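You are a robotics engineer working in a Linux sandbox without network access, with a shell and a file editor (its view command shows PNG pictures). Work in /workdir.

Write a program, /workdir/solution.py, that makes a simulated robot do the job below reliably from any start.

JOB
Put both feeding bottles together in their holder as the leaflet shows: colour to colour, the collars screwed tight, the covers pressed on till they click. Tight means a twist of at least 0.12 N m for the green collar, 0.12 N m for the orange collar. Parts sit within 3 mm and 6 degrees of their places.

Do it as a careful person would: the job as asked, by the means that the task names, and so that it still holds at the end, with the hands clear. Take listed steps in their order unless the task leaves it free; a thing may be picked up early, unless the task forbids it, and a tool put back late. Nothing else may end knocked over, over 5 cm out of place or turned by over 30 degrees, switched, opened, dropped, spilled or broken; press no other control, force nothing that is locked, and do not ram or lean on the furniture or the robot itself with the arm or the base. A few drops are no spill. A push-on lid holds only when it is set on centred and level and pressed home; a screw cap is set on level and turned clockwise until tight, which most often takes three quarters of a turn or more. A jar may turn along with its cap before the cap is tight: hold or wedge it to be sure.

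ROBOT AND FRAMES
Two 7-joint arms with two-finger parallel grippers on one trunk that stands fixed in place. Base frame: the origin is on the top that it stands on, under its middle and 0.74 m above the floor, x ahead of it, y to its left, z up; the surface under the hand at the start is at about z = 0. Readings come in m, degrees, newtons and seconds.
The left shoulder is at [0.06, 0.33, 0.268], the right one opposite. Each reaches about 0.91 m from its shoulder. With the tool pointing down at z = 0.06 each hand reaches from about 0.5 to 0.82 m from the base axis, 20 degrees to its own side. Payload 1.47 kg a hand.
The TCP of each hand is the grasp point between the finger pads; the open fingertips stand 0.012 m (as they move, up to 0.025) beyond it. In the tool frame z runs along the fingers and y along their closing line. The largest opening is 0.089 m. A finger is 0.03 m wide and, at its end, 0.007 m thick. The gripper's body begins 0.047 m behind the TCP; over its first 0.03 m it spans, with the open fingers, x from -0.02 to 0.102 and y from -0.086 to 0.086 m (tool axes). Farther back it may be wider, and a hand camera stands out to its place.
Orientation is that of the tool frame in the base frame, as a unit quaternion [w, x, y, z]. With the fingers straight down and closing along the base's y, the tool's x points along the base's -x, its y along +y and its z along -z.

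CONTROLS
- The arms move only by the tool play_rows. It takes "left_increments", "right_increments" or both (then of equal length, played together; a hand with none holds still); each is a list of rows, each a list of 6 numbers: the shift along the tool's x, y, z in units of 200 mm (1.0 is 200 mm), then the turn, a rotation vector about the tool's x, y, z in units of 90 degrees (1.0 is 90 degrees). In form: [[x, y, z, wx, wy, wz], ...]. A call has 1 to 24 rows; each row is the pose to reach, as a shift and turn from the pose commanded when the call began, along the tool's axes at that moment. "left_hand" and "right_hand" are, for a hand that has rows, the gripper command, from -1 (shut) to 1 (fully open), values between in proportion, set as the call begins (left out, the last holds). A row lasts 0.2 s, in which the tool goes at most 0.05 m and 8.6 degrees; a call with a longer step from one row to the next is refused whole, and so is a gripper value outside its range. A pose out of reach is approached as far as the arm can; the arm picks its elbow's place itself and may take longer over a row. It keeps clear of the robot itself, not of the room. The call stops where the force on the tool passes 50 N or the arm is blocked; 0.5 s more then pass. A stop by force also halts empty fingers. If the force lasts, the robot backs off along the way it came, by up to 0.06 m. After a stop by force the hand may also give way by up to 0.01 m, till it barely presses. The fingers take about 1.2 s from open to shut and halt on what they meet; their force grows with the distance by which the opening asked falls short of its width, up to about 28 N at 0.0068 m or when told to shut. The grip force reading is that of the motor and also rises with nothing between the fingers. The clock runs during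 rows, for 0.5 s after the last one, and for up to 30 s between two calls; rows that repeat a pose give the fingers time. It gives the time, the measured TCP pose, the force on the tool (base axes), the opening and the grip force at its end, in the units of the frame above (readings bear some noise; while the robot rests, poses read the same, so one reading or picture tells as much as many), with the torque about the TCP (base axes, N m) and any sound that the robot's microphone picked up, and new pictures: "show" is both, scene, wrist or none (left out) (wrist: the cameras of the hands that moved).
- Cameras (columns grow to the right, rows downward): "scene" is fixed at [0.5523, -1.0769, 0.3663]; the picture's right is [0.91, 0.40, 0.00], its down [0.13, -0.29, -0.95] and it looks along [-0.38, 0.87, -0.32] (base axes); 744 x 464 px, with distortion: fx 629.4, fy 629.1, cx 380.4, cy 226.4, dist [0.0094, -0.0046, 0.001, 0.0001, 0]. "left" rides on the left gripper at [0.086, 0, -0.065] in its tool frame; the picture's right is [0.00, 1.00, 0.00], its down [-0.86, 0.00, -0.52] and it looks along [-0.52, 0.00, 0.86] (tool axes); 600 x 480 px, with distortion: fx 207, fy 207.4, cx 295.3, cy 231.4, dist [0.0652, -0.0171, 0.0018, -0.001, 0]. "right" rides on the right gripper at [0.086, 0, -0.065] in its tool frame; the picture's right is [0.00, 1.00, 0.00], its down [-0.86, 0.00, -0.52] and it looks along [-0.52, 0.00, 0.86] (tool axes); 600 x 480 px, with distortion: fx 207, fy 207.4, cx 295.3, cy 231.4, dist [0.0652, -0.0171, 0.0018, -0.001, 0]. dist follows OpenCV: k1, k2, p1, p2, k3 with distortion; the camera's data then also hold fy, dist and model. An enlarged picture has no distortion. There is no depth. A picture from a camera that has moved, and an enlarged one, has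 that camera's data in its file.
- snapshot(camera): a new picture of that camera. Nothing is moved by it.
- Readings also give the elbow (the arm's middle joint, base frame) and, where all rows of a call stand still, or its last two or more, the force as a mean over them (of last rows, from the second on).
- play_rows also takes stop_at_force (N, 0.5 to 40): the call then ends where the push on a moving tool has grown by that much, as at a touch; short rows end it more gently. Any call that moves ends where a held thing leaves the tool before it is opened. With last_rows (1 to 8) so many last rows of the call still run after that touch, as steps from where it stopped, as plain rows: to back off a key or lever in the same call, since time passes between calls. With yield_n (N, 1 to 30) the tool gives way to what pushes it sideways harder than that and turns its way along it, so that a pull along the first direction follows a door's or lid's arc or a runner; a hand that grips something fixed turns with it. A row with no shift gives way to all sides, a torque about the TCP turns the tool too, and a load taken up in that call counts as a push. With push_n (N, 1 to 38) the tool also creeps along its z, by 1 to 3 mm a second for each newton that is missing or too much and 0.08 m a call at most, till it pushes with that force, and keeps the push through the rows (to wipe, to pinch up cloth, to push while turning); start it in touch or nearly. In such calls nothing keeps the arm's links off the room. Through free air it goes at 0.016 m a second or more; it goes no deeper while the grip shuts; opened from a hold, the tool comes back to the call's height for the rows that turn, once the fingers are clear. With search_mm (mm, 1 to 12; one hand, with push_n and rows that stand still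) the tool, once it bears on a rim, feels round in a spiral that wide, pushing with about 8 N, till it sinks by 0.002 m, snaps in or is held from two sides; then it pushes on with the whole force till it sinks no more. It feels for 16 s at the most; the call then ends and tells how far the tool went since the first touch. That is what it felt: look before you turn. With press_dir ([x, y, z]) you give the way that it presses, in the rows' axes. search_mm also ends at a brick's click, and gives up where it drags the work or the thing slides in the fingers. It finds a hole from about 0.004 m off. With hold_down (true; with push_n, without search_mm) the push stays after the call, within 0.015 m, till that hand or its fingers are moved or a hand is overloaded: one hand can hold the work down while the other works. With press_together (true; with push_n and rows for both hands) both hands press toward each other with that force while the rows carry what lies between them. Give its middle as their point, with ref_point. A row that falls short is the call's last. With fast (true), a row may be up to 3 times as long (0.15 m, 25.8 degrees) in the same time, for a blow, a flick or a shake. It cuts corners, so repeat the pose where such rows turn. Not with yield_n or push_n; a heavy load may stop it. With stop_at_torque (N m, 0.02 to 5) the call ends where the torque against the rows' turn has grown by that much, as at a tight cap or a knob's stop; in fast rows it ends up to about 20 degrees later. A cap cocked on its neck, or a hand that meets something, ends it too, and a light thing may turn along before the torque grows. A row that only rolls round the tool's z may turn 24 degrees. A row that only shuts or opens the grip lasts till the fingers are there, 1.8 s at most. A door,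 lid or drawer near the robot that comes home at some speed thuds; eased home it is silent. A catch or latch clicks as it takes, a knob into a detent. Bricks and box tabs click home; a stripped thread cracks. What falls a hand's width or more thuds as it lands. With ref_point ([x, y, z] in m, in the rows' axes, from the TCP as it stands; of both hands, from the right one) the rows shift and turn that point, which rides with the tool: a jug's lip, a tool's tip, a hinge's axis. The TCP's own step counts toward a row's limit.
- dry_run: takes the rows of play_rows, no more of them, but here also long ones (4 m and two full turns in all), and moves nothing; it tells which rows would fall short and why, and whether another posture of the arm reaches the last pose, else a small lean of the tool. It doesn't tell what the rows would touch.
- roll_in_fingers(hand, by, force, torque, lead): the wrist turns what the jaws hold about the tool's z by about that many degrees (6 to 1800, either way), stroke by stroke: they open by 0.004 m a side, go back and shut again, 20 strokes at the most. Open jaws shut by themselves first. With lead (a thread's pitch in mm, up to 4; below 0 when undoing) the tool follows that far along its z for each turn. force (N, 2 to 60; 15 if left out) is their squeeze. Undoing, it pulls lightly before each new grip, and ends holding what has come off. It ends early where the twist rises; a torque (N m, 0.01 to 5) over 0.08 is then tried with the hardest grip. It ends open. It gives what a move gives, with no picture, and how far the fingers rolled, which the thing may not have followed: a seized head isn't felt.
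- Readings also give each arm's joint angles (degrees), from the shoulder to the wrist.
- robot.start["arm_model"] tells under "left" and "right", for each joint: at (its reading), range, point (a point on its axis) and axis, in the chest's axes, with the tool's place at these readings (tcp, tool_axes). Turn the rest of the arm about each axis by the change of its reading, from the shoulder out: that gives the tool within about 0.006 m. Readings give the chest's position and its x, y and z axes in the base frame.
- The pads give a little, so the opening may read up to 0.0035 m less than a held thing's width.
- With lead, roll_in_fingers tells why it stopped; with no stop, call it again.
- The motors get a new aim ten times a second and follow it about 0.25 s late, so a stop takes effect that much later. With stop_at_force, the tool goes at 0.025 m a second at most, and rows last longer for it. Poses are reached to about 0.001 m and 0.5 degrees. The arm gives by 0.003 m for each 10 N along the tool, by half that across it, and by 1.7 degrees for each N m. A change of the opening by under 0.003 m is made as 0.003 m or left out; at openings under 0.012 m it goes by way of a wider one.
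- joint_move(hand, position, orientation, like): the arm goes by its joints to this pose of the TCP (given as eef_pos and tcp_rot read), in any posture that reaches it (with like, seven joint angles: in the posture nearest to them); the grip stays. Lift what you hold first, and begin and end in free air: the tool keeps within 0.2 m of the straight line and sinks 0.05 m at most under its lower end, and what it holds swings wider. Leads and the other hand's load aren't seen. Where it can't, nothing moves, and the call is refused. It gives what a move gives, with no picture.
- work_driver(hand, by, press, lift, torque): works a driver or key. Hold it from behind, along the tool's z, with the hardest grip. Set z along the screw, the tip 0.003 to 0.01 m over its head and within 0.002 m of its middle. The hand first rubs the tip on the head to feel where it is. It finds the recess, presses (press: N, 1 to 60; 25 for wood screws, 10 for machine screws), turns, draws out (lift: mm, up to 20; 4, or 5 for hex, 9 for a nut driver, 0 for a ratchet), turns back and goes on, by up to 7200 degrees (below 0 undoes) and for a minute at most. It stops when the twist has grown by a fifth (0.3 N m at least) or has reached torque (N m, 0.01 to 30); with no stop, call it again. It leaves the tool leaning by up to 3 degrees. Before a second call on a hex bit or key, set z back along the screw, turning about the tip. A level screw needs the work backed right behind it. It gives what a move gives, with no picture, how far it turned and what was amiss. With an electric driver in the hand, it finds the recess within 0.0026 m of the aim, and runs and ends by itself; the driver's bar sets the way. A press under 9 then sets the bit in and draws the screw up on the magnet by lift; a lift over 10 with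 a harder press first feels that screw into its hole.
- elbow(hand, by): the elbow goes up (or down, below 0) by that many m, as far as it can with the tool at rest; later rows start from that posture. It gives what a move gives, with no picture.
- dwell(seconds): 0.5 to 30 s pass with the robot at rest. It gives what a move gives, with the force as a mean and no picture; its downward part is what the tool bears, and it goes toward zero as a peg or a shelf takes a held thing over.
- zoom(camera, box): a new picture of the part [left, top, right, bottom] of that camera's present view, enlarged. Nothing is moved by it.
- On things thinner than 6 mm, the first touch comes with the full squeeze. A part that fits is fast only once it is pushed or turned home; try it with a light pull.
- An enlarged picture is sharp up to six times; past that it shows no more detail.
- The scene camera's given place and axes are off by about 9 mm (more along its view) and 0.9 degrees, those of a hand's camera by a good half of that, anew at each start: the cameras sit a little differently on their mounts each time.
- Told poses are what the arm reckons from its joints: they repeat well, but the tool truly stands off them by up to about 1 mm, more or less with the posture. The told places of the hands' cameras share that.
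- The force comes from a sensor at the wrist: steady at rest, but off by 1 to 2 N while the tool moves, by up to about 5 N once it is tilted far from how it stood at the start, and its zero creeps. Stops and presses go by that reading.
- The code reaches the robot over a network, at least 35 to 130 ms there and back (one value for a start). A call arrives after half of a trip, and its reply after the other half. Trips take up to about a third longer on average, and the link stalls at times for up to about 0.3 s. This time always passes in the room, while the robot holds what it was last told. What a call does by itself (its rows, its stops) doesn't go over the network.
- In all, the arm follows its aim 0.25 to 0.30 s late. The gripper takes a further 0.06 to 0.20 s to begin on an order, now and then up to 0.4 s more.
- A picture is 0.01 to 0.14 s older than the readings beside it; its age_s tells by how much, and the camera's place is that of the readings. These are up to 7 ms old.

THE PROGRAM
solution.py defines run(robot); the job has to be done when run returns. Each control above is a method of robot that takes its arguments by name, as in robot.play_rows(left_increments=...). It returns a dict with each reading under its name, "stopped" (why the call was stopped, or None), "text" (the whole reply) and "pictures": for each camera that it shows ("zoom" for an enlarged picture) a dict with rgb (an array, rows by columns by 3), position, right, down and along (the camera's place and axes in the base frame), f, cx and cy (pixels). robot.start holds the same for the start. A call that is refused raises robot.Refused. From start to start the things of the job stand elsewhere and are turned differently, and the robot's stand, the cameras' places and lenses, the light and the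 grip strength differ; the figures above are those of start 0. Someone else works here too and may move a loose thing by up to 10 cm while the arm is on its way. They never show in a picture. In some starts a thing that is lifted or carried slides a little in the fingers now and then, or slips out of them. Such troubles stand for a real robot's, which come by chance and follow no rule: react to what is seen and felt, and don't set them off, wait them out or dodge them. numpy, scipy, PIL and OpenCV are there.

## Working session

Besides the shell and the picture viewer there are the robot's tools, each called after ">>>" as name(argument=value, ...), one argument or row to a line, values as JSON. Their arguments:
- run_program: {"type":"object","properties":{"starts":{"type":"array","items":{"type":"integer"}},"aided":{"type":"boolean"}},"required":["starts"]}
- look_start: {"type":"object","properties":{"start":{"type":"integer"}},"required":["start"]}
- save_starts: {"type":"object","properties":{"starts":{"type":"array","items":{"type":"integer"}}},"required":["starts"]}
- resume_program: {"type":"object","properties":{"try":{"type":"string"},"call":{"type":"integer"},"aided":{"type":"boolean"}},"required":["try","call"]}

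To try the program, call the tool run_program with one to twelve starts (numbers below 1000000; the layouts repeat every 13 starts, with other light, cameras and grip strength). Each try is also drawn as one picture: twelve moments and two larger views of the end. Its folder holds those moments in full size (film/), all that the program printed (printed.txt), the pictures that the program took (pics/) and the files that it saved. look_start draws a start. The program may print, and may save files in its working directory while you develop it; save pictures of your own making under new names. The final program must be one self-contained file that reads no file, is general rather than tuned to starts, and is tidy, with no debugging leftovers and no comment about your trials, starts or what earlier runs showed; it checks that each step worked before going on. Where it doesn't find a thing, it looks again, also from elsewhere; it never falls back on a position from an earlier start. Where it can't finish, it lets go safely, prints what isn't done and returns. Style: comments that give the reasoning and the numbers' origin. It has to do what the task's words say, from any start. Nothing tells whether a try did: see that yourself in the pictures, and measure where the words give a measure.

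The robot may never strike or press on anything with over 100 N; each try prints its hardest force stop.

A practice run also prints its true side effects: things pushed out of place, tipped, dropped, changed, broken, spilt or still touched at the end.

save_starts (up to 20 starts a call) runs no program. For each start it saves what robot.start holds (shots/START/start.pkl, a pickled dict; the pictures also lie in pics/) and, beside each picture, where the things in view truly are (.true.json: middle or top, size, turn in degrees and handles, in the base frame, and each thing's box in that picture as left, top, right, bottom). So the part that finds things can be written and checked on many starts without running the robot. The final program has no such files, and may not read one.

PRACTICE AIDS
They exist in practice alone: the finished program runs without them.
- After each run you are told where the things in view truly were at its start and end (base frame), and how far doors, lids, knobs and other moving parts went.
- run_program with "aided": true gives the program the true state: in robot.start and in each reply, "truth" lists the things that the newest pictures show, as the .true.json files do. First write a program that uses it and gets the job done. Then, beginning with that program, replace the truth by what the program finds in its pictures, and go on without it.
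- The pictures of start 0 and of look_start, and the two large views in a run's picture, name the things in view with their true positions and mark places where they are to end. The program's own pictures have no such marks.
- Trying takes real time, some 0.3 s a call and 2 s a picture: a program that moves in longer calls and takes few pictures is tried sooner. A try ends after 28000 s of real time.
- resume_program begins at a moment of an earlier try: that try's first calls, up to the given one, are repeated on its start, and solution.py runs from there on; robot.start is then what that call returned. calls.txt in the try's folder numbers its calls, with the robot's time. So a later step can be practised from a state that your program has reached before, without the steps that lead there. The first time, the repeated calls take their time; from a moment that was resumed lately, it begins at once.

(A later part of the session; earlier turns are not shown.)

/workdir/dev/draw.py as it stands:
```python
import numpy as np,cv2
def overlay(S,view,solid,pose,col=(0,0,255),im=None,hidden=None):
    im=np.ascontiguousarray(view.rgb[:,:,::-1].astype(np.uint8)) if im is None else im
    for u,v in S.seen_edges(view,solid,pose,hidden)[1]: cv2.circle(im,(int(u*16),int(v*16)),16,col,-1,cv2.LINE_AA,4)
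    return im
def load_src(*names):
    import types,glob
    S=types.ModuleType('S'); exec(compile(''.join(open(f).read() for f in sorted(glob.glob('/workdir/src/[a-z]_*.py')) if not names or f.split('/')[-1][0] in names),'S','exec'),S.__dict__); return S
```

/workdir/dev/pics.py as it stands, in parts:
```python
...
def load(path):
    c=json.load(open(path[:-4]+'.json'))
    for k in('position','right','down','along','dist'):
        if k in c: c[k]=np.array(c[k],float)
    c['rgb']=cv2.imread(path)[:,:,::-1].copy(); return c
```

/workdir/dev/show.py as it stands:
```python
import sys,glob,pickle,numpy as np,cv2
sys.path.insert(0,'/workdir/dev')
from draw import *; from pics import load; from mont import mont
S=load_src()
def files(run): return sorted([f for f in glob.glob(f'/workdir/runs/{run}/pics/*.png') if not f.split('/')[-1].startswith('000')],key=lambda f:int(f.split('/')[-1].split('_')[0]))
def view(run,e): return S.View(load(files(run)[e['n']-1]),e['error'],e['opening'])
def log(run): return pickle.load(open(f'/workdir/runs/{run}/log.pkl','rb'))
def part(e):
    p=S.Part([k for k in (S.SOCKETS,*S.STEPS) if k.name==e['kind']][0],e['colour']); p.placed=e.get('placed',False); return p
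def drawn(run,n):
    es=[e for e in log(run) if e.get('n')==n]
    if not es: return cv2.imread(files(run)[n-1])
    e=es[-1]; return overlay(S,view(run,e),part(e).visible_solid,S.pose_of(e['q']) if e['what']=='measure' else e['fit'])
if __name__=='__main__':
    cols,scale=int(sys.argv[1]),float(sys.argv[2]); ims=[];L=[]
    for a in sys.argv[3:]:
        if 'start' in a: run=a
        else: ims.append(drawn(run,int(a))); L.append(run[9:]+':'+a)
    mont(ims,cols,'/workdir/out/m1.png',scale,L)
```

```bash
cd /workdir; cat src/g_handle.py
```

```text
# ---------------------------------------------------------------- picking and placing

def tipped(tilt):
    return pose_of(np.zeros(3), turn([0, tilt, 0]))


def span_of(points, tool, width, rises=(0,)):
    """How far apart the fingers must be to clear the points, at that pose and at these heights over it."""
    x, y, z = np.concatenate([apply(np.linalg.inv(raised(tool, rise)), points) for rise in rises]).T
    return 2 * np.abs(y[(np.abs(x) < 0.017) & (z < fingertip(width))]).max(initial=0)


# The tool's pose in the room and in the part's frame, the part's width there, the opening to come with,
# and whether the part can be righted from this hold.
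Grasp = namedtuple("Grasp", "cost tool hold width opening rights")


class Handler(Scout):
    """Picks parts up, sets them down and sets them in their places."""

    def __init__(self, robot):
        super().__init__(robot)
        self.outline = None     # of the held part, as it looked when it was gripped
        self.width = 0          # the opening at that time
        self.exact = False      # whether the hold is known well enough to set the part in its place

    def seat_of(self, part):
        """Where the part is to go, and how far over that it waits for a look at what is below."""
        below = [other for other in self.room.stack(part.colour) if other is not part]
        top = max(other.position[2] + other.solid.height for other in below)
        # The camera has to see past the part in the hand.
        gap = {BOTTLES: 0.065, TEATS: 0.045}.get(part.kind, 0.03)
        return at_height(below[-1].position, part.kind.seat), top + gap - part.kind.seat

    def seat_hold(self, part, hold):
        """The hold at which the part is let go, counted from its seat."""
        if part.kind is VENTS:
            # Fingers round the flange must stop over the bottle's rim.
            lowest = part.kind.seat + apply(hold, hand_points(part.kind.width)[:12])[:, 2].min()
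            return raised(hold, max(RIM + 0.002 - lowest, 0))
        # A squeezed teat binds on the 10 mm boss of the vent tube; let go, it springs round and slides down.
        return raised(hold, 0.006) if part.kind is TEATS else hold

    def seat_yaw(self, part, hold, cramped):
        seat, wait = self.seat_of(part)
        but = self.room.stack(part.colour)[1:] + [part]
        return self.choose_yaw(seat, self.seat_hold(part, hold), wait, part.kind.width + 0.016, but, 0.004, cramped)

    def lower(self, pose, guarded, force):
        """Down to the pose, the last stretch slowly and ending at a touch. Returns how far it stayed above."""
        height = self.arm.pose()[2, 3] - pose[2, 3]
        if height > guarded + 0.005:
            self.arm.move([raised(pose, height - 0.005), raised(pose, guarded)], length=0.03)
        stopped = self.arm.play([pose], length=0.005, stop_at_force=force)["stopped"]
        if stopped and "force" not in stopped:
            raise Trouble(stopped)
        return self.arm.pose()[2, 3] - pose[2, 3]

    def look_in_hand(self):
        solid = self.held.solid
        middle = apply(self.arm.pose() @ np.linalg.inv(self.hold), solid.height / 2 * UP)
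        return self.arm.look_closely(middle, max(2 * solid.radius, solid.height) + 0.035)

    def close_on(self, part, width):
        """Grips the part where it is known to be that wide."""
        before = self.arm.opening
        self.arm.grip(width - part.kind.gives if part.kind.gives else 0)
        if part.kind.gives and self.arm.state["right_grip_force"] < 2:
            self.arm.grip(self.arm.opening - 0.0032)    # the least step that the gripper makes
        if not (self.arm.holds() and abs(self.arm.opening - width) < 0.008):
            self.arm.grip(before)
            raise Trouble(f"the fingers missed the {part}")
        self.held, self.width, part.pose = part, self.arm.opening, None

    def plan_pick(self, part):
        """How to take a standing part, as (hold, rise, yaw, opening, whether that hold also suits its seat), or None."""
        kind, second_best = part.kind, None
        for cramped, margin, slack in ((False, 0.005, 0.02), (False, 0.001, 0.01), (True, 0.001, 0.01)):
            # The part keeps its lean in the fingers, so the lean has to suit both ends of the way.
            # Leaning backward lifts the camera off the leaflet.
            for lean in LEANS + (-10, -20, -30):
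                hold, opening = kind.hold(lean), 2 * part.solid.radius + slack
                rise = max(HOVER - part.position[2] - hold[2, 3], part.solid.height - kind.tips + 0.03)
                yaw = self.choose_yaw(part.position, hold, rise, opening, [part], margin, cramped)
                if yaw is not None:
                    if self.seat_yaw(part, hold, cramped) is not None:
                        return hold, rise, yaw, opening, True
                    second_best = second_best or (hold, rise, yaw, opening, False)
        return second_best

    def pick_standing(self, part, plan):
        kind = part.kind
        hold, rise, yaw, opening, self.exact = plan
        self.travel(raised(hand_at(part.position, yaw, hold), rise), opening)
        self.measure(part)
        if self.lower(hand_at(part.position, yaw, hold), part.solid.height - kind.tips + 0.01, 6) > 0.002:
            raise Trouble(f"the fingers met something at the {part}")
        self.measure(part, 0.008)
        # Closing centres and squares the part between the pads; along them it stays where it was seen.
        standing = hand_at(part.position, yaw, np.eye(4))
        self.close_on(part, kind.width)
        self.hold = hold
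        view = self.look_in_hand()
        seen = np.linalg.inv(standing) @ view.tool
        self.hold = pose_of(seen[:3, 3] * [1, 0, 1], turn([0, np.degrees(np.arcsin(-seen[2, 0])), 0]) @ DOWN)
        self.outline = Outline(view, part.solid, view.tool @ np.linalg.inv(self.hold))

    def check_hold(self):
        """Sees whether the part has slid or swung in the fingers since it was gripped, and takes that in."""
        view, kind = self.look_in_hand(), self.held.kind
        pose = view.tool @ np.linalg.inv(self.hold)
        slides = np.arange(-0.002, 0.016, 0.00025)
        scores = edge_score([view], self.outline, pose, -slides[:, None] * UP)
        best = (scores - 5 * np.abs(slides)).argmax()
        # Between flat pads a part can only shift in their plane and swing about the line they close on.
        pivot, line = pose_of((kind.tips + 0.008) * UP), np.arange(-0.014, 0.0141, 0.001)
        shifts = np.array([(x, 0, z) for x in line for z in line]) @ pose[:3, :3].T
        tries = []
        for swing in range(-24, 25, 4):
            swung = pose @ pivot @ tipped(swing) @ np.linalg.inv(pivot)
            found = edge_score([view], self.outline, swung, shifts, 0.7 * MM) - 3 * np.linalg.norm(shifts, axis=1)
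            tries.append((found.max() - abs(swing) / 300, pose_of(shifts[found.argmax()]) @ swung))
        free = fit_edges([view], self.outline, max(tries, key=lambda item: item[0])[1], [0.003, 0.001, 0.003, 1, 4, 0])
        free_score = edge_score([view], self.outline, free)[0]
        if max(free_score, scores[best]) < SEEN * 0.7:
            self.exact = False
            raise Trouble(f"the {self.held} is not in the fingers as it was")
        if scores[best] > 0.8 * free_score:
            self.hold = raised(self.hold, slides[best] * (abs(slides[best]) > 0.0006))
        else:
            self.hold = np.linalg.inv(free) @ view.tool
            # One picture fixes a long part's pose well enough, but not a short one's.
            self.exact = kind in (BOTTLES, VENTS)
        return slides[best], scores[best], difference(pose, free), free_score

    def put(self, part):
        """Sets the held part in its place and lets go."""
        kind = part.kind
        yaw = self.seat_yaw(part, self.hold, False)
        yaw = self.seat_yaw(part, self.hold, True) if yaw is None else yaw
        if yaw is None:
            self.exact = False
            return
        seat, wait = self.seat_of(part)
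        self.travel(raised(hand_at(seat, yaw, self.hold), wait))
        self.check_stack(part.colour)
        self.check_hold()
        if not self.exact:
            return
        seat = self.seat_of(part)[0]
        goal = hand_at(seat, yaw, self.seat_hold(part, self.hold))
        try:
            self.insert(kind, goal)
        except Dropped:
            # So near its seat, a part that leaves the fingers has most likely just arrived early.
            if self.arm.pose()[2, 3] > goal[2, 3] + 0.02:
                raise
        self.let_go(0.016, part.solid.height - kind.tips + 0.02)
        part.pose, part.placed, part.doubted, part.turned, part.clicked = pose_of(seat), True, True, 0, False
        self.check_stack(part.colour)
        part.left_at = None

    def insert(self, kind, goal):
        """Lowers the held part until it is caught so that it can be let go."""
        # The slow stretch begins a little over where the part first comes close to what is below.
        guarded = {BOTTLES: 0.036, VENTS: 0.02, TEATS: 0.012, COLLARS: 0.02, COVERS: 0.015}[kind]
        short = self.lower(raised(goal, -0.0005), guarded, 5)
        if short > 0.0035 and kind in (BOTTLES, COLLARS, COVERS):
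            # These fit with half a millimetre to spare, so the hand may have to feel its way in.
            self.arm.push_down(8 if kind is BOTTLES else 5, search_mm=4)
            short = self.arm.pose()[2, 3] - goal[2, 3]
        # The short parts cannot fall off from here, and a teat drawn back would pull the vent tube along.
        if short > 0.012 and kind in (BOTTLES, VENTS):
            self.arm.lift(self.seat_of(self.held)[1] - short)
            self.exact = kind is VENTS
            raise Trouble(f"the {self.held} caught {short / MM:.0f} mm above its seat")

    def let_go(self, wider, rise):
        part = self.held
        part.left_at = apply(self.arm.pose() @ np.linalg.inv(self.hold), part.kind.anchors[-1] * UP)
        self.arm.grip(min(self.arm.opening + part.kind.gives + wider, OPEN))
        self.held, part.astray = None, True
        self.arm.lift(max(rise, 0.04))

    # ------------------------------------------------------------ parts that have fallen over

    def resting(self, part, hold, tilt):
        """The hold's pose over a spot of table on which the part, so tilted, just touches; None if the hand cannot."""
        lowest = apply(tipped(tilt), part.solid.skin)[:, 2].min()
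        pose = raised(tipped(tilt) @ hold, -lowest)
        lift = max(0.003 - apply(pose, hand_points(2 * part.solid.radius + 0.02))[:, 2].min(), 0)
        # Beyond 60 degrees of lean the wrist comes down among the things on the table.
        return raised(pose, lift) if lift < 0.008 and -pose[2, 2] > 0.49 else None

    def standing_up(self, part, hold):
        """The pose for setting the part on its foot, as nearly upright as the hold allows, or None."""
        tilts = sorted(range(-part.kind.topples, part.kind.topples + 1, 2), key=abs) if part.kind is not VENTS else ()
        return next((pose for pose in (self.resting(part, hold, tilt) for tilt in tilts) if pose is not None), None)

    def lying_down(self, part, hold):
        poses = [self.resting(part, hold, sign * part.kind.lying) for sign in (-1, 1)]
        return next((pose for pose in poses if pose is not None), None)

    def grasps_of_fallen(self, part, pose, waist, roll=0):
        """Ways to take a part that lies so across that waist; `roll` tips the hand to one side."""
        kind, tilt, side = part.kind, tilt_of(pose), bearing(pose[:3, 2])
        height, radius = waist
        width = kind.width if tilt < 30 else 2 * radius
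        shell, is_flange = part.solid.shell, kind is VENTS and radius > 0.01
        if tilt > 172:
            frames = [(yaw, 180, 0) for yaw in range(0, 360, 20)]
        else:
            # The pads close across the axis. Taken askew, a part turns between them as they close, but a disc does not.
            frames = [(side + back + skew, sign * tilt, abs(skew)) for back, sign in ((0, 1), (180, -1))
                      for skew in (0, 15, -15, 30, -30, 45, -45)[:3 if is_flange else None]]
        for yaw, signed, skew in frames:
            frame = pose_of(apply(pose, height * UP), turn(yaw * UP)) @ tipped(signed) @ pose_of(-height * UP, turn(roll * UP))
            for lean in range(-48, 43, 6):
                hold = kind.hold(lean - signed) if tilt < 30 else side_hold(height, radius, lean - signed)
                # The fingers reach only as far round the part as the table lets them.
                tips = apply(frame @ hold, hand_points(width + 0.014 * bool(roll))[:12])
                back = max(0.003 - tips[:, 2].min(), 0)
                hold = hold @ pose_of(back / (frame @ hold)[2, 2] * UP)
                opening = max(span_of(apply(pose, shell), frame @ hold, width, (0, 0.015, 0.03, 0.045)), width) + 0.013
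                if back > 0.006 or opening > OPEN or tilt >= 30 and span_of(shell, hold, width) > width + 0.003:
                    continue
                if kind is VENTS:
                    # A vent tube cannot stand: held by its flange from above, it goes straight into its bottle.
                    rights = is_flange and not skew and 0 <= lean - signed <= 52
                else:
                    rights = self.standing_up(part, hold) is not None
                if rights or self.lying_down(part, hold) is not None:
                    # A hold that stands the part up with little tilt left is worth a stronger lean.
                    steep = max(abs(wrap(lean - signed)) - 36, 0) / 12 if rights else 10
                    yield Grasp(abs(lean) / 30 + skew / 10 + steep, frame @ hold, hold, width, opening, rights)

    def cost_of_grasp(self, part, grasp, place=np.eye(4)):
        tool = place @ grasp.tool
        cost = self.cost_of(tool, 0.1, grasp.opening, apply(tool, fingertip(grasp.width) * UP), [part], 0.002)
        return np.inf if cost is None else cost + grasp.cost

    def choose_grasp(self, part):
        """A grasp within reach that rights the fallen part, or else one by which it can be laid somewhere better."""
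        ways = [(waist, roll) for roll in (0, 18, -18) for waist in part.kind.waists]
        # After two misses the next way comes first.
        first = part.misses // 2 % len(ways)
        for waist, roll in ways[first:] + ways[:first]:
            options = [(self.cost_of_grasp(part, grasp), grasp) for grasp in self.grasps_of_fallen(part, part.pose, waist, roll)]
            grasps = [grasp for cost, grasp in sorted(options, key=lambda option: option[0]) if cost < np.inf]
            righting, plain = ([grasp for grasp in grasps if grasp.rights == wanted] for wanted in (True, False))
            for grasp in righting[:25] + plain[:30]:
                if self.can_reach(grasp.tool, 0.1):
                    return grasp
        return None

    def pick_fallen(self, part, grasp):
        pose = part.pose
        part.misses += 1
        self.travel(raised(grasp.tool, 0.1), grasp.opening)
        if self.lower(grasp.tool, 2 * part.solid.radius + 0.005, 6) > 0.005:
            raise Trouble(f"the fingers met something at the fallen {part}")
        self.hold = grasp.hold @ np.linalg.inv(grasp.tool) @ self.arm.pose()
        self.close_on(part, grasp.width)
        self.exact, part.misses = False, 0
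        if tilt_of(pose) < 30:
            # One that stands aslant leans in or on something, and is drawn off it along its own axis.
            self.arm.play([pose_of(0.03 * pose[:3, 2]) @ self.arm.pose()], length=0.01)
        if grasp.rights and part.kind is VENTS:
            self.find_vent_in_hand()

    def find_vent_in_hand(self):
        """Sees how the vent tube hangs; its flange may have cocked between the pads."""
        view, pivot = self.look_in_hand(), pose_of(VENTS.waists[0, 0] * UP)
        poses = [view.tool @ np.linalg.inv(self.hold) @ pivot @ pose_of(np.zeros(3), turn([cock, 0, 0])) @ np.linalg.inv(pivot)
                 for cock in range(-32, 33, 2)]
        pose = max(poses, key=lambda pose: edge_score([view], VENT, pose, blur=1.5 * MM)[0])
        pose = fit_edges([view], VENT, pose, [0.003, 0.003, 0.003, 3, 3, 0])
        self.hold, self.outline = np.linalg.inv(pose) @ view.tool, Outline(view, VENT, pose)
        self.exact = edge_score([view], VENT, pose)[0] > SEEN and abs(self.hold[2, 1]) < 0.3

    def choose_drag(self, part, top):
        """The shut hand's pose on the part's top and a shift that draws the part into the open, or None."""
        shell = apply(part.pose, part.solid.shell)
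        shell, inside = shell[shell[:, 2] > 0.012], self.survey.table_top()     # the rest rides over the 8 mm plates
        shifts = []
        for shift in (length * heading(angle) for length in (0.035, 0.06) for angle in range(0, 360, 15)):
            free = [self.room.clearance(shell + share * shift, [part]) for share in np.linspace(0.15, 1, 7)]
            if min(free) > -0.003 and inside[cell_of(top + shift + 0.04 * unit(shift))]:
                room = min(self.room.clearance(at_height(top + shift, 0.03), [part]), apart(top + shift, BASE) - 0.13)
                shifts.append((room + free[-1], shift))
        hands = []
        for yaw, lean, roll in product(range(0, 360, 15), range(-20, 41, 10), range(-40, 41, 20)):
            turned = pose_of(np.zeros(3), turn(yaw * UP) @ turn([roll, lean, 0]) @ DOWN)
            tips = apply(turned, hand_points(0)[:12])
            tool = pose_of(top - tips[tips[:, 2] < tips[:, 2].min() + MM].mean(0)) @ turned
            cost = self.cost_of(tool, 0.1, 0, top, [part], 0.002)
            hands += [] if cost is None else [(cost + np.hypot(lean, roll) / 30, tool)]
        for _, shift in sorted(shifts, key=lambda item: -item[0])[:12]:
            free = (tool for _, tool in sorted(hands, key=lambda item: item[0])
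                    if all(self.cost_of(pose_of(share * shift) @ tool, 0.1, 0, top, [part], 0.002) for share in (0.5, 1)))
            for tool in islice(free, 12):
                if self.can_reach(tool, 0.1) and self.can_reach(pose_of(shift) @ tool, 0.1):
                    return tool, shift
        return None

    def drag_out(self, part):
        """Where the fingers cannot get round a part, their rubber tips press on its top and draw it along."""
        shell = apply(part.pose, part.solid.shell)
        top = shell[shell[:, 2] > shell[:, 2].max() - MM].mean(0)
        # Drawn by a higher top than that, a part would only fall over.
        drag = self.choose_drag(part, top) if top[2] < 0.075 else None
        if drag is None:
            raise Trouble(f"no way to take the {part}")
        tool, shift = drag
        self.travel(raised(tool, 0.1), 0)
        part.left_at = apply(part.pose, part.kind.anchors[-1] * UP) + 0.75 * shift
        part.pose, part.astray = None, True
        self.lower(raised(tool, -0.004), 0.02, 3)
        self.arm.push_down(4, [pose_of(share * shift) @ self.arm.pose() for share in np.linspace(-0.3, 1, 22).clip(0)])
        self.arm.lift(0.1)

    def free_spots(self):
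        """Bare spots well inside the table's edges where the arm moves freely, the roomy and near ones first."""
        bare = self.survey.likeness([("table", 0, 0, 44, 1)], 0)
        inside = cv2.distanceTransform(self.survey.table_top().astype(np.uint8), cv2.DIST_L2, 5) * CELL
        spots = []
        for spot in (BASE + r * heading(a) for r in np.arange(0.22, 0.56, 0.04) for a in range(-36, 76, 8)):
            room = self.room.clearance(np.array([spot + 0.1 * UP, spot]))
            if bare[cell_of(spot)] > 0.85 and room > 0.045 and inside[cell_of(spot)] > 0.06:
                merit = 3 * min(room, 0.11) + 3 * min(inside[cell_of(spot)], 0.13) - apart(spot, self.arm.pose()[:3, 3])
                spots.append((merit, spot))
        return [spot for _, spot in sorted(spots, key=lambda item: -item[0])]

    def set_down(self, part):
        """Stands the held part on a free spot; where the hold does not allow that, lays it there ready for it."""
        pose = self.standing_up(part, self.hold)
        stands = pose is not None
        pose = pose if stands else self.lying_down(part, self.hold)
        if pose is None:
            raise Trouble(f"the {part} cannot be set down as it is held")
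        pose = pose_of(-at_height(apply(pose @ np.linalg.inv(self.hold), part.solid.height / 2 * UP), 0)) @ pose
        resting, opening = pose @ np.linalg.inv(self.hold), 2 * part.solid.radius + 0.02
        # A part that is laid down has to be taken up once more, and the spot must suit that grasp as well.
        grasps = [] if stands else self.grasps_of_fallen(part, resting, part.kind.waists[0])
        again = sorted(grasps, key=lambda grasp: grasp.cost)[:1]
        options = []
        for rank, spot in enumerate(self.free_spots()[:16]):
            for yaw in bearing(spot - BASE) + np.arange(-150, 151, 30):
                place = hand_at(spot, yaw, np.eye(4))
                cost = self.cost_of(place @ pose, 0.1, opening, spot, [], 0.01)
                if cost is not None and self.room.clearance(apply(place @ resting, part.solid.skin)) > 0.02:
                    options.append((cost + rank / 10 + sum(self.cost_of_grasp(part, grasp, place) for grasp in again), place))
        for _, place in sorted(options, key=lambda option: option[0])[:30]:
            if all(self.can_reach(place @ tool, 0.1) for tool in [pose] + [grasp.tool for grasp in again]):
                break
        else:
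            raise Trouble(f"no free spot for the {part}")
        # The part may hang lower in the fingers than is known, so all of the way down is felt.
        self.travel(raised(place @ pose, 0.06))
        self.lower(raised(place @ pose, -0.002), 0.06, 4)
        self.let_go(0.024, 0.1)
        if not stands:
            self.snags.append(place @ pose)     # should it have to be laid down again, then not in the same way
```

```bash
cd /workdir; cat dev/t12.py; echo -----; cat dev/t13.py; echo ----; cat dev/t8.py; echo; echo ----; cat dev/build.sh; cat dev/x2.py; nproc; free -g
```

```text
import sys; sys.path.insert(0,'/workdir/dev')
from t8 import *
from collections import Counter
def case(run,call,colour,n):
    st=pickle.loads(pickle.load(open(f'/workdir/runs/{run}/states.pkl','rb'))[call])
    j=S.Job.__new__(S.Job); j.room=S.Room(); j.held=None; j.arm=FA(); j.snags=[]; j.room.leaflet=st['leaflet']; j.room.pegs=st['pegs']
    for (k,c),p in j.room.parts.items(): vars(p).update(st['parts'][k.name,c])
    e=[e for e in log(run) if e['what']=='inspect' and e['n']==n][0]
    p=j.room.parts[[k for k in S.STEPS if k.name==e['kind']][0],colour]; p.pose=e['fit']; return j,p
if __name__=='__main__':
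  for a in (('030_start69',172,'orange',50),('030_start74',199,'green',44)):
    j,p=case(*a); print(a, p.position*1e3, S.apply(p.pose,.09*S.UP)*1e3)
    for w in ((.0895,.0175),(.096,.009),(.042,.004),(.03,.004),(.02,.004),(.008,.004)):
        for roll in (0,18,-18):
            out=[]
            for g in j.grasps_of_fallen(p,p.pose,w,roll):
                poses=[S.raised(g.tool,z) for z in np.linspace(0,.1,8)]; pts=j.swept(poses,g.opening).reshape(-1,3)
                tw=S.wrap(S.bearing(g.tool[:3,0])-S.bearing(g.tool[:3,3]-S.BASE))
                hi=j.room.clearance(pts[pts[:,2]>.012],[p]); al=j.room.clearance(pts,[p])
                if abs(tw)<160: out.append((round(hi*1e3,1),round(al*1e3,1),round(tw),round(180-S.tilt_of(g.tool)),round(min(map(S.elbow_room,poses))*1e3),round(g.opening*1e3)))
            ok=[o for o in out if o[4]>0]
            print(w,roll,len(out),sorted(ok)[::-1][:4].__repr__().replace('np.float64',''))
-----
import sys; sys.path.insert(0,'/workdir/dev')
from t12 import *
class SV:
    def table_top(self): return S.GRID[...,0]>-0.02
def drag(j,p):
    j.survey=SV(); j.can_reach=lambda pose,rise:j.route(S.raised(pose,rise)) is not None and S.elbow_room(pose)>0
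    sh=S.apply(p.pose,p.solid.shell); top=sh[sh[:,2]>sh[:,2].max()-.001].mean(0); t0=time.time(); d=j.choose_drag(p,top)
    if d is None: return None
    return top*1e3,d[1]*1e3,round(180-S.tilt_of(d[0])),round(S.wrap(S.bearing(d[0][:3,0])-S.bearing(top-S.BASE))),round(time.time()-t0,1),d[1]
def graspable(j,p,pose): return any(j.cost_of_grasp(p,g)<np.inf and S.elbow_room(g.tool)>0 for roll in (0,18,-18) for w in p.kind.waists for g in j.grasps_of_fallen(p,pose,w,roll))
if __name__=='__main__':
  for a in (('030_start69',172,'orange',50),('030_start74',199,'green',44)):
    j,p=case(*a); d=drag(j,p); print(d, d and graspable(j,p,S.pose_of(d[-1])@p.pose))
  Ls=layouts(); rng=np.random.default_rng(0)
  for kind in S.STEPS:
    res=[]
    for i in range(int(sys.argv[1])):
        n=sorted(Ls)[i%len(Ls)]; j,p,a,b=scene(Ls[n],kind,S.COLOURS[rng.integers(2)]); p.pose=None; pose=sample_pose(j,p,b,b,rng); p.pose=pose; r=''
        while not graspable(j,p,p.pose):
            d=drag(j,p); r+='d' if d else 'X'
            if not d or len(r)>3: print('  ',kind.name,n,S.apply(p.pose,p.solid.height/2*S.UP)*1e3,round(S.tilt_of(p.pose)),'sockets',[j.room.parts[S.SOCKETS,c].position*1e3 for c in S.COLOURS]); break
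            p.pose=S.pose_of(d[-1])@p.pose
        res.append(r)
    print(kind.name,Counter(res))
----
# offline Monte Carlo: how often a fallen part has a grasp in the collision model
import sys,os,pickle; sys.path.insert(0,'/workdir/dev')
from t4 import *
class FA:
    opening=0.089
    def pose(self): return S.lookout(0.3,0,0.3)
def layouts():
    if os.path.exists('/workdir/out/layouts.pkl'): return pickle.load(open('/workdir/out/layouts.pkl','rb'))
    out={}
    for r in sorted(glob.glob('/workdir/runs/02[56]_*')):
        sts=pickle.load(open(r+'/states.pkl','rb')); st=pickle.loads(sts[min(sts)])
        if all(p['pose'] is not None for p in st['parts'].values()): out[int(r.split('start')[1])%13]=st
    pickle.dump(out,open('/workdir/out/layouts.pkl','wb')); return out
def scene(st,kind,colour):
    j=S.Job.__new__(S.Job); j.room=S.Room(); j.held=None; j.arm=FA(); j.snags=[]; j.room.leaflet=st['leaflet']; j.room.pegs=st['pegs']
    for (k,c),p in j.room.parts.items(): p.pose=st['parts'][k.name,c]['pose']
    for k in S.STEPS:
        for c in S.COLOURS:
            p=j.room.parts[k,c]; sock=j.room.parts[S.SOCKETS,c].position
            if (k,c)==(kind,colour): a=p.position; p.pose=None; return j,p,a,sock
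            p.pose,p.placed=S.pose_of(S.at_height(sock,k.seat)),True
def plate(j,pts):
    # height of the plates under the points
    a,b=[j.room.parts[S.SOCKETS,c].position for c in S.COLOURS]; h=np.zeros(len(pts))
    for (a,b),(l,w) in (((a,b),(.097,.042)),(j.room.pegs,(S.apart(*j.room.pegs)/2+.025,.028))):
        u=S.unit(S.at_height(b-a,0)); d=pts-(a+b)/2
        h=np.maximum(h,.008*((abs(d@u)<l)&(abs(d@np.cross(S.UP,u))<w)))
    return h
def sample_pose(j,p,a,b,rng):
    k=p.kind; zs=np.linspace(0,p.solid.height,25)
    while True:
        c=a+rng.uniform(0,1)*(b-a)+rng.normal(0,.04,3); c[2]=0; yaw=rng.uniform(0,360)
        tilts=[rng.choice([k.lying]*3+[180]*(k in(S.COLLARS,S.COVERS)))]
        if k is S.VENTS: tilts=np.arange(70,92,1.)
        best=None
        for t in tilts:
            pose=S.pose_of(c,S.turn(yaw*S.UP)@S.turn([0,t,0]))@S.pose_of(-p.solid.height/2*S.UP)
            sk=S.apply(pose,np.r_[p.solid.skin,p.solid.surface(zs*1e3)]); up=(plate(j,sk)-sk[:,2]).max(); pose=S.raised(pose,up)
            com=S.apply(pose,.7*p.solid.height*S.UP)[2]
            if best is None or com<best[0]: best=com,pose,sk+up*S.UP
        sk=best[2]
        if j.room.clearance(sk[sk[:,2]>.0095])>0 and S.apart(c,S.BASE)>.1: return best[1]
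if __name__=='__main__':
    Ls=layouts(); kind=[k for k in S.STEPS if k.name.startswith(sys.argv[1])][0]; rng=np.random.default_rng(0); res=[]; t0=time.time()
    for i in range(int(sys.argv[2])):
        n=sorted(Ls)[i%len(Ls)]; j,p,a,b=scene(Ls[n],kind,S.COLOURS[rng.integers(2)]); pose=sample_pose(j,p,a,b,rng)
        r='-'
        for roll,wi,w in [(roll,wi,w) for roll in (0,18,-18) for wi,w in enumerate(kind.waists)]:
            G=[g for g in j.grasps_of_fallen(p,pose,w,roll) if j.cost_of_grasp(p,g)<np.inf]
            if G: r='R'*bool(roll)+str(wi)+('r' if any(g.rights for g in G) else 'p')+('c' if all(S.is_cramped(g.tool) for g in G) else ''); break
        res.append(r)
    print(kind.name,len(Ls),'layouts',{r:res.count(r) for r in sorted(set(res))},'%.0fs'%(time.time()-t0))

----
#!/bin/bash
cd /workdir; cat src/[a-z]_*.py > solution.py
if [ "$1" != final ]; then cat dev/debug.py >> solution.py; [ -n "$2" ] && cat $2 >> solution.py; [ -n "$1" ] && echo "DEV.update($1)" >> solution.py; fi
python3 -c "exec(open('solution.py').read())" && wc -l solution.py
DROPS = {}
def exp(self, part):
    if not DROPS:
        DROPS['rng'] = rng = np.random.default_rng(int(abs(self.arm.camera_error[0, 3]) * 1e4) + DEV.get('seed', 0))
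        for k in STEPS:
            if rng.random() < DEV.get('p', {}).get(k.name, 1): DROPS[k, COLOURS[rng.integers(2)]] = rng.uniform(0.2, 0.9)
    if not (self.held is part and self.exact and (part.kind, part.colour) in DROPS): return
    share = DROPS.pop((part.kind, part.colour))
    yaw = self.seat_yaw(part, self.hold, False)
    yaw = self.seat_yaw(part, self.hold, True) if yaw is None else yaw
    seat, wait = self.seat_of(part)
    way = self.route(raised(hand_at(seat, yaw, self.hold), wait))
    steps = in_steps(self.arm.pose(), in_steps(self.arm.pose(), way[:1], 0.025, 8) + way, 0.03, 8)
    n = min(int(share * len(steps)), len(steps) - 1)
    self.arm.move(steps[:n + 1])
    try: self.arm.play(steps[n + 1:n + 4] or steps[-1:], right_hand=min(2 * (max(self.arm.opening, 2 * part.solid.radius) + 0.008) / OPEN - 1, 1))
    except Dropped: pass
    say(f'TESTDROP {part} share {share:.2f} at', self.arm.pose()[:3, 3] * 1e3)
    raise Dropped('TEST drop')
2
               total        used        free      shared  buff/cache   available
Mem:               3           0           3           0           0           3
Swap:              0           0           0
```

```bash
cd /workdir; cat dev/debug.py; ls runs | tail -8
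```

```text
# ======== development wrapper (not in the final file)
import pickle, time, traceback
LOG = []; TXT = []; N = dict(call=0, pic=0, truth=[], depth=0)
np.set_printoptions(precision=1, suppress=True, linewidth=200)
def say(*a): TXT.append(' '.join(str(x) for x in a))
def true_near(p, kind=None):
    c = [(np.linalg.norm(np.array([*t['centre'][:2], t['foot_top_z'][0]]) - p), i) for i, t in enumerate(N['truth'])
         if kind is None or t['name'].endswith(kind.name.replace('socket', 'holder'))]
    return N['truth'][min(c)[1]] if c else None
def true_off(p, kind):
    t = true_near(p, kind)
    if t is None: return ''
    q = np.array([*t['centre'][:2], t['foot_top_z'][0]])
    if kind is SOCKETS: q = min((q + g * 0.055 * heading(t['yaw']) for g in (-1, 1)), key=lambda x: apart(x, p))
    return f"err={(p - q) * 1e3} tilt={t['tilt']}"
_call = Arm.call
def call(self, control, **k):
    N['call'] += 1
    try: r = _call(self, control, **k)
    except Dropped:
        say(f"    #{N['call']} t={self.state['clock']} DROP at p={self.pose()[:3,3]*1e3} w={self.opening*1e3:.1f} heard={self.state.get('heard')}"); raise
    if r.get('truth'): N['truth'] = r['truth']
    for c in r.get('pictures', {}).values(): N['pic'] += 1; c['n'] = N['pic']
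    if control not in ('dry_run', 'zoom', 'snapshot'):
        p = self.pose(); o = {a: (np.round(b, 2).tolist() if a != 'right_increments' else len(b)) for a, b in k.items() if a in ('right_increments', 'right_hand', 'push_n', 'stop_at_force', 'yield_n', 'search_mm')}
        ex = [l[:110] for l in r['text'].split('\n') if not l.startswith(('left_', 'right_', 'clock', 'chest')) and 'joints allow' not in l]
        say(f"    #{N['call']} t={r['clock']} {list(o.values())} p={p[:3,3]*1e3} tw={wrap(bearing(p[:3,0])-bearing(p[:3,3]-BASE)):.0f} ln={180-tilt_of(p):.1f} F={r['right_ft_force']} T={r['right_wrist_torque'][2]} w={r['right_width']*1e3:.1f} g={r['right_grip_force']} e={r['right_elbow'][2]*1e3:.0f}", ex or '', r.get('heard') or '')
    elif control == 'dry_run' and 'fall short' in r['text']: say(f"    #{N['call']} dry:", r['text'][r['text'].find('fall short'):][10:130])
    return r
Arm.call = call
_vi = View.__init__
def vi(self, picture, error, opening): _vi(self, picture, error, opening); self.n = picture.get('n')
View.__init__ = vi
def vrec(v): return dict(n=v.n, error=v.error, opening=v.opening, call=N['call'], truth=N['truth'])
_fs = fit_standing
def fit_standing(views, solid, position, reach, hidden=None):
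    q, s = _fs(views, solid, position, reach, hidden); N['fit'] = (views, position, q, s); N.setdefault('fits', []).append(N['fit']); N['fits'] = N['fits'][-3:]; return q, s
def wrap_method(name, after=None):
    f = getattr(Job, name)
    def g(self, *a, **k):
        if after is None: say(f"{name} {' '.join(str(x) for x in a if isinstance(x, (Part, str)))} #{N['call']}")
        r = None
        try:
            r = f(self, *a, **k); return r
        except Trouble as t:
            if not getattr(t, 'said', 0): say('  TROUBLE', t); t.said = 1
            raise
        finally:
            if after: after(self, r, *a)
    setattr(Job, name, g)
def a_measure(self, r, part, *a):
    views, p0, q, s = N['fit']
    if views[0].n != N['pic']: return
    say(f"  measure {part} pic{views[0].n} moved={(q-p0)[:2]*1e3} score={s:.2f}", true_off(q, part.kind))
    LOG.append(dict(vrec(views[0]), what='measure', kind=part.kind.name, colour=part.colour, placed=part.placed, p0=p0, q=q, score=s))
def a_stack(self, r, colour):
    fs = [f for f in N['fits'] if f[0] and f[0][0].n == N['pic']]
    if not fs: return
    top = self.room.stack(colour)[-1]; views, p0, q, s = fs[0]
    say(f"  stack {top} pic{N['pic']} moved={(q-p0)[:2]*1e3} scores={[round(float(f[3]), 2) for f in fs]} top={(fs[1][2]-q)[:2]*1e3 if len(fs) > 1 else ''}", true_off(at_height(q, top.position[2]), top.kind))
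    LOG.append(dict(vrec(views[0]), what='measure', kind=top.kind.name, colour=colour, placed=True, p0=at_height(p0, top.position[2]), q=at_height(q, top.position[2]), score=s))
def true_in_tool(self, tag):
    p = self.arm.pose(); t = true_near((p @ np.linalg.inv(self.hold))[:3, 3], self.held.kind)
    return f"{tag} true-mine middle (tool) {apply(np.linalg.inv(p), np.array(t['centre'])) * 1e3 - apply(np.linalg.inv(self.hold), self.held.solid.height / 2 * UP) * 1e3} tilt {t['tilt']}" if t else ''
def a_hand(self, r):
    if r is None: return
    say(f"  hold pic{N['pic']} slide={r[0]*1e3:.1f} s={r[1]:.2f} free={r[2][0]*1e3} {r[2][1]} s={r[3]:.2f} exact={self.exact}", true_in_tool(self, ''))
_fa = Job.recognise
def recognise(self, part, views, point):
    t0 = time.process_time(); r = _fa(self, part, views, point); N['any'] = (views, point, r, time.process_time() - t0); return r
Job.recognise = recognise
def a_inspect(self, r, part, point):
    if r is None: return
    if 'any' not in N: return say('  inspect: no views', point * 1e3)
    views, _, (pose, s), dt = N.pop('any')
    if pose is None: return say('  inspect: nothing at', point * 1e3, [v.n for v in views], [(t['centre'], t['tilt']) for t in N['truth'] if t['name'].endswith(part.kind.name)])
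    mid = apply(pose, part.solid.height / 2 * UP); t = true_near(mid, part.kind)
    say(f"  inspect {part} pics{[v.n for v in views]} at {point*1e3} -> mid {mid*1e3} tilt {tilt_of(pose):.0f} to {bearing(pose[:3,2]):.0f} s={s:.2f} {dt:.0f}s", f"true {np.array(t['centre'])*1e3} tilt {t['tilt']}" if t else '')
    for v in views: LOG.append(dict(vrec(v), what='inspect', kind=part.kind.name, colour=part.colour, point=point, fit=pose, score=s, others=[(o.kind.name, o.pose) for o in self.room.standing([part])], leaflet=self.room.leaflet))
def a_find(self, r, views):
    say('  found', [f"{p.kind.name[:3]}{p.colour[0]} {np.round(p.position[:2]*1e3).astype(int).tolist()}" for p in self.room.standing() if not p.placed or p.kind is SOCKETS], 'missing', [str(m) for m in self.room.parts.values() if m.pose is None])
    LOG.append(dict(what='survey', views=[vrec(v) for v in views], parts=[(o.kind.name, o.colour, o.pose, o.placed) for o in self.room.parts.values()]))
def a_cal(self, r, c): say('  camera', self.arm.camera_error[:3, 3] * 1e3, np.round(difference(np.eye(4), self.arm.camera_error)[1], 2).tolist())
for n_, a_ in (('measure', a_measure), ('check_stack', a_stack), ('check_hold', a_hand), ('inspect', a_inspect), ('find_all', a_find), ('calibrate_camera', a_cal)): wrap_method(n_, a_)
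for n_ in ('pick_standing', 'pick_fallen', 'drag_out', 'find_vent_in_hand', 'put', 'set_down', 'screw', 'press', 'look_round', 'search_for'): wrap_method(n_)
class Stop(BaseException): pass
STATES = {}
def dump_state(job):
    return dict(parts={(k.name, c): {a: b for a, b in vars(p).items() if a not in ('kind', 'solid')} for (k, c), p in job.room.parts.items()},
                leaflet=job.room.leaflet, pegs=job.room.pegs, error=job.arm.camera_error, lens={a: b for a, b in job.arm.lens.items() if a != 'rgb'},
                held=job.held and (job.held.kind.name, job.held.colour), hold=job.hold, exact=job.exact, width=job.width, outline=job.outline and dict(vars(job.outline)))
def load_state(robot, path, call):
    st = pickle.loads(pickle.load(open(path + '/states.pkl', 'rb'))[call]); lens = dict(st['lens'], rgb=np.zeros((480, 600, 3), np.uint8))
    robot.start.setdefault('pictures', {}).setdefault('right', lens)
    job = Job(robot); job.arm.lens = lens; job.arm.camera_error = st['error']; job.room.leaflet = st['leaflet']; job.room.pegs = st['pegs']
    for (k, c), p in job.room.parts.items():
        vars(p).update(st['parts'][k.name, c])
        if st['held'] == (k.name, c): job.held = p
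    job.hold, job.exact, job.width = st['hold'], st['exact'], st.get('width', 0)
    if st['outline']: job.outline = Outline.__new__(Outline); vars(job.outline).update(st['outline'])
    if 'right_eef_pos' not in robot.start: job.arm.call('dwell', seconds=0.5)
    return job
_adv = Job.advance
def advance(self, part):
    STATES[N['call']] = pickle.dumps(dump_state(self)); flush()
    if sum('TROUBLE' in l for l in TXT) > DEV.get('troubles', 4): raise Stop('troubles')
    if self.arm.state['clock'] > DEV.get('clock', 800): raise Stop('clock')
    if DEV.get('until') and DEV['until'](self, part): raise Stop('until')
    try:
        if DEV.get('hook') and DEV['hook'](self, part): return
        return _adv(self, part)
    except Trouble as t:
        if not getattr(t, 'said', 0): say('  TROUBLE', t); t.said = 1
        raise
Job.advance = advance
_rec = Job.recover
def recover(self, part, count):
    if sum('TROUBLE' in l for l in TXT) > DEV.get('troubles', 4): raise Stop('troubles')
    return _rec(self, part, count)
Job.recover = recover
_stroke = Job.stroke
def stroke(self, *a):
    r = _stroke(self, *a); say(f"  stroke push={a[2]} turned={r[0]:.0f} twist={r[1]:.3f}"); N['twist'] = N.get('twist', []) + [round(r[1], 2)] * bool(r[1] > 0.12); return r
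Job.stroke = stroke
def flush():
    open('log.txt', 'w').write('\n'.join(TXT) + '\n'); pickle.dump(LOG, open('log.pkl', 'wb')); pickle.dump(STATES, open('states.pkl', 'wb'))
_run = run
def run(robot):
    import resource
    t0 = time.process_time()
    try:
        if isinstance(DEV.get('resume'), list):
            def at(r): return float([l for l in open(f'/workdir/runs/{r[0]}/calls.txt') if l.split()[0] == str(r[1])][0].split()[1])
            now = robot.start.get('clock') or robot.dwell(seconds=0.5)['clock'] - 0.5
            DEV['resume'] = min(DEV['resume'], key=lambda r: abs(at(r) - now))
        if DEV.get('resume'):
            N['call'] = DEV['resume'][1]; job = load_state(robot, '/workdir/runs/' + DEV['resume'][0], DEV['resume'][1])
            if DEV.get('survey'): job.look_round()
            job.work()
        else: _run(robot)
    except (Exception, Stop) as e:
        say(traceback.format_exc()[-900:]); print('EXC', repr(e)[:200])
    tr = [l.replace('the ', '').replace(' of ', ' ') for l in TXT if 'TROUBLE' in l]
    print(f"calls {N['call']} pics {N['pic']} cpu {time.process_time()-t0:.0f}s {resource.getrusage(0).ru_maxrss>>10}MB twists {[float(t) for t in N.get('twist', [])]} troubles:", [l[10:60] for l in tr if 'TEST' not in l][:8])
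    flush()
DEV = {}
030_start71
030_start72
030_start74
030_start75
030_start76
030_start77
031_start69
032_start74
```

```bash
cd /workdir; python3 - <<'E'
import json,glob
f=sorted(glob.glob('shots/*/pics/*right*.true.json'))
for g in f[:40]:
    d=json.load(open(g))
    d=d if isinstance(d,list) else d.get('things',d)
    for t in d:
        if any(w in t['name'] for w in ('holder','stand','rack')): print(g.split('/')[1],{k:t[k] for k in t if k not in('box',)})
E
grep -n "" runs/032_start74/printed.txt | head; ls runs/032_start74 runs/030_start69/pics | head -20
```

```text
0 {'name': 'bottle holder', 'centre': [0.266, -0.317, 0.017], 'size': [0.2, 0.09, 0.034], 'yaw': -27.0, 'tilt': 0, 'foot_top_z': [0.0, 0.034]}
0 {'name': 'drying stand', 'centre': [0.329, -0.188, 0.022], 'size': [0.13, 0.06, 0.044], 'yaw': -39.0, 'tilt': 0, 'foot_top_z': [0.0, 0.044]}
1 {'name': 'bottle holder', 'centre': [0.248, -0.311, 0.017], 'size': [0.2, 0.09, 0.034], 'yaw': -31.0, 'tilt': 0, 'foot_top_z': [0.0, 0.034]}
1 {'name': 'drying stand', 'centre': [0.391, -0.232, 0.022], 'size': [0.13, 0.06, 0.044], 'yaw': -57.0, 'tilt': 0, 'foot_top_z': [0.0, 0.044]}
10 {'name': 'bottle holder', 'centre': [0.249, -0.301, 0.017], 'size': [0.2, 0.09, 0.034], 'yaw': -52.0, 'tilt': 0, 'foot_top_z': [0.0, 0.034]}
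10 {'name': 'drying stand', 'centre': [0.369, -0.228, 0.022], 'size': [0.13, 0.06, 0.044], 'yaw': -28.0, 'tilt': 0, 'foot_top_z': [0.0, 0.044]}
11 {'name': 'bottle holder', 'centre': [0.245, -0.289, 0.017], 'size': [0.2, 0.09, 0.034], 'yaw': -61.0, 'tilt': 0, 'foot_top_z': [0.0, 0.034]}
11 {'name': 'drying stand', 'centre': [0.321, -0.167, 0.022], 'size': [0.13, 0.06, 0.044], 'yaw': -43.0, 'tilt': 0, 'foot_top_z': [0.0, 0.044]}
12 {'name': 'bottle holder', 'centre': [0.322, -0.421, 0.017], 'size': [0.2, 0.09, 0.034], 'yaw': -74.0, 'tilt': 0, 'foot_top_z': [0.0, 0.034]}
12 {'name': 'drying stand', 'centre': [0.475, -0.309, 0.022], 'size': [0.13, 0.06, 0.044], 'yaw': -70.0, 'tilt': 0, 'foot_top_z': [0.0, 0.044]}
13 {'name': 'bottle holder', 'centre': [0.266, -0.317, 0.017], 'size': [0.2, 0.09, 0.034], 'yaw': -27.0, 'tilt': 0, 'foot_top_z': [0.0, 0.034]}
13 {'name': 'drying stand', 'centre': [0.329, -0.188, 0.022], 'size': [0.13, 0.06, 0.044], 'yaw': -39.0, 'tilt': 0, 'foot_top_z': [0.0, 0.044]}
14 {'name': 'bottle holder', 'centre': [0.248, -0.311, 0.017], 'size': [0.2, 0.09, 0.034], 'yaw': -31.0, 'tilt': 0, 'foot_top_z': [0.0, 0.034]}
14 {'name': 'drying stand', 'centre': [0.391, -0.232, 0.022], 'size': [0.13, 0.06, 0.044], 'yaw': -57.0, 'tilt': 0, 'foot_top_z': [0.0, 0.044]}
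15 {'name': 'bottle holder', 'centre': [0.258, -0.348, 0.017], 'size': [0.2, 0.09, 0.034], 'yaw': -66.0, 'tilt': 0, 'foot_top_z': [0.0, 0.034]}
15 {'name': 'drying stand', 'centre': [0.361, -0.198, 0.022], 'size': [0.13, 0.06, 0.044], 'yaw': -71.0, 'tilt': 0, 'foot_top_z': [0.0, 0.044]}
16 {'name': 'bottle holder', 'centre': [0.221, -0.289, 0.017], 'size': [0.2, 0.09, 0.034], 'yaw': -42.0, 'tilt': 0, 'foot_top_z': [0.0, 0.034]}
16 {'name': 'drying stand', 'centre': [0.358, -0.223, 0.022], 'size': [0.13, 0.06, 0.044], 'yaw': -56.0, 'tilt': 0, 'foot_top_z': [0.0, 0.044]}
17 {'name': 'bottle holder', 'centre': [0.251, -0.285, 0.017], 'size': [0.2, 0.09, 0.034], 'yaw': -53.0, 'tilt': 0, 'foot_top_z': [0.0, 0.034]}
17 {'name': 'drying stand', 'centre': [0.346, -0.219, 0.022], 'size': [0.13, 0.06, 0.044], 'yaw': -45.0, 'tilt': 0, 'foot_top_z': [0.0, 0.044]}
18 {'name': 'bottle holder', 'centre': [0.248, -0.306, 0.017], 'size': [0.2, 0.09, 0.034], 'yaw': -65.0, 'tilt': 0, 'foot_top_z': [0.0, 0.034]}
18 {'name': 'drying stand', 'centre': [0.353, -0.168, 0.022], 'size': [0.13, 0.06, 0.044], 'yaw': -50.0, 'tilt': 0, 'foot_top_z': [0.0, 0.044]}
19 {'name': 'bottle holder', 'centre': [0.15, -0.243, 0.017], 'size': [0.2, 0.09, 0.034], 'yaw': -52.0, 'tilt': 0, 'foot_top_z': [0.0, 0.034]}
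19 {'name': 'drying stand', 'centre': [0.211, -0.15, 0.022], 'size': [0.13, 0.06, 0.044], 'yaw': -50.0, 'tilt': 0, 'foot_top_z': [0.0, 0.044]}
2 {'name': 'bottle holder', 'centre': [0.258, -0.348, 0.017], 'size': [0.2, 0.09, 0.034], 'yaw': -66.0, 'tilt': 0, 'foot_top_z': [0.0, 0.034]}
2 {'name': 'drying stand', 'centre': [0.361, -0.198, 0.022], 'size': [0.13, 0.06, 0.044], 'yaw': -71.0, 'tilt': 0, 'foot_top_z': [0.0, 0.044]}
3 {'name': 'bottle holder', 'centre': [0.221, -0.289, 0.017], 'size': [0.2, 0.09, 0.034], 'yaw': -42.0, 'tilt': 0, 'foot_top_z': [0.0, 0.034]}
3 {'name': 'drying stand', 'centre': [0.358, -0.223, 0.022], 'size': [0.13, 0.06, 0.044], 'yaw': -56.0, 'tilt': 0, 'foot_top_z': [0.0, 0.044]}
4 {'name': 'bottle holder', 'centre': [0.251, -0.285, 0.017], 'size': [0.2, 0.09, 0.034], 'yaw': -53.0, 'tilt': 0, 'foot_top_z': [0.0, 0.034]}
4 {'name': 'drying stand', 'centre': [0.346, -0.219, 0.022], 'size': [0.13, 0.06, 0.044], 'yaw': -45.0, 'tilt': 0, 'foot_top_z': [0.0, 0.044]}
5 {'name': 'bottle holder', 'centre': [0.248, -0.306, 0.017], 'size': [0.2, 0.09, 0.034], 'yaw': -65.0, 'tilt': 0, 'foot_top_z': [0.0, 0.034]}
5 {'name': 'drying stand', 'centre': [0.353, -0.168, 0.022], 'size': [0.13, 0.06, 0.044], 'yaw': -50.0, 'tilt': 0, 'foot_top_z': [0.0, 0.044]}
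6 {'name': 'bottle holder', 'centre': [0.15, -0.243, 0.017], 'size': [0.2, 0.09, 0.034], 'yaw': -52.0, 'tilt': 0, 'foot_top_z': [0.0, 0.034]}
6 {'name': 'drying stand', 'centre': [0.211, -0.15, 0.022], 'size': [0.13, 0.06, 0.044], 'yaw': -50.0, 'tilt': 0, 'foot_top_z': [0.0, 0.044]}
7 {'name': 'bottle holder', 'centre': [0.217, -0.294, 0.017], 'size': [0.2, 0.09, 0.034], 'yaw': -34.0, 'tilt': 0, 'foot_top_z': [0.0, 0.034]}
7 {'name': 'drying stand', 'centre': [0.354, -0.244, 0.022], 'size': [0.13, 0.06, 0.044], 'yaw': -32.0, 'tilt': 0, 'foot_top_z': [0.0, 0.044]}
8 {'name': 'bottle holder', 'centre': [0.271, -0.319, 0.017], 'size': [0.2, 0.09, 0.034], 'yaw': -42.0, 'tilt': 0, 'foot_top_z': [0.0, 0.034]}
8 {'name': 'drying stand', 'centre': [0.309, -0.178, 0.022], 'size': [0.13, 0.06, 0.044], 'yaw': -47.0, 'tilt': 0, 'foot_top_z': [0.0, 0.044]}
1:EXC Stop('clock')
2:calls 513 pics 60 cpu 174s 288MB twists [] troubles: ['fingers missed vent tube green bottle', 'fingers missed vent tube green bottle', 'fingers missed vent tube green bottle']
runs/030_start69/pics:
000_left.json
000_left.png
000_right.json
000_right.png
000_scene.json
000_scene.png
006_right.json
006_right.png
008_right.json
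008_right.png
011_right.json
011_right.png
013_right.json
013_right.png
015_right.json
015_right.png
019_zoom.json
019_zoom.png
022_zoom.json
```

```bash
cd /workdir; python3 dev/show.py 2 0.9 030_start69 50 51 && cp out/m1.png out/m2.png; python3 dev/show.py 2 0.9 030_start74 44 45; python3 - <<'E'
import cv2,numpy as np
a=cv2.imread('/workdir/out/m2.png');b=cv2.imread('/workdir/out/m1.png')
w=min(a.shape[1],b.shape[1]); cv2.imwrite('/workdir/out/m1.png',np.vstack([a[:,:w],b[:,:w]]))
E
```

```text
(no output)
```

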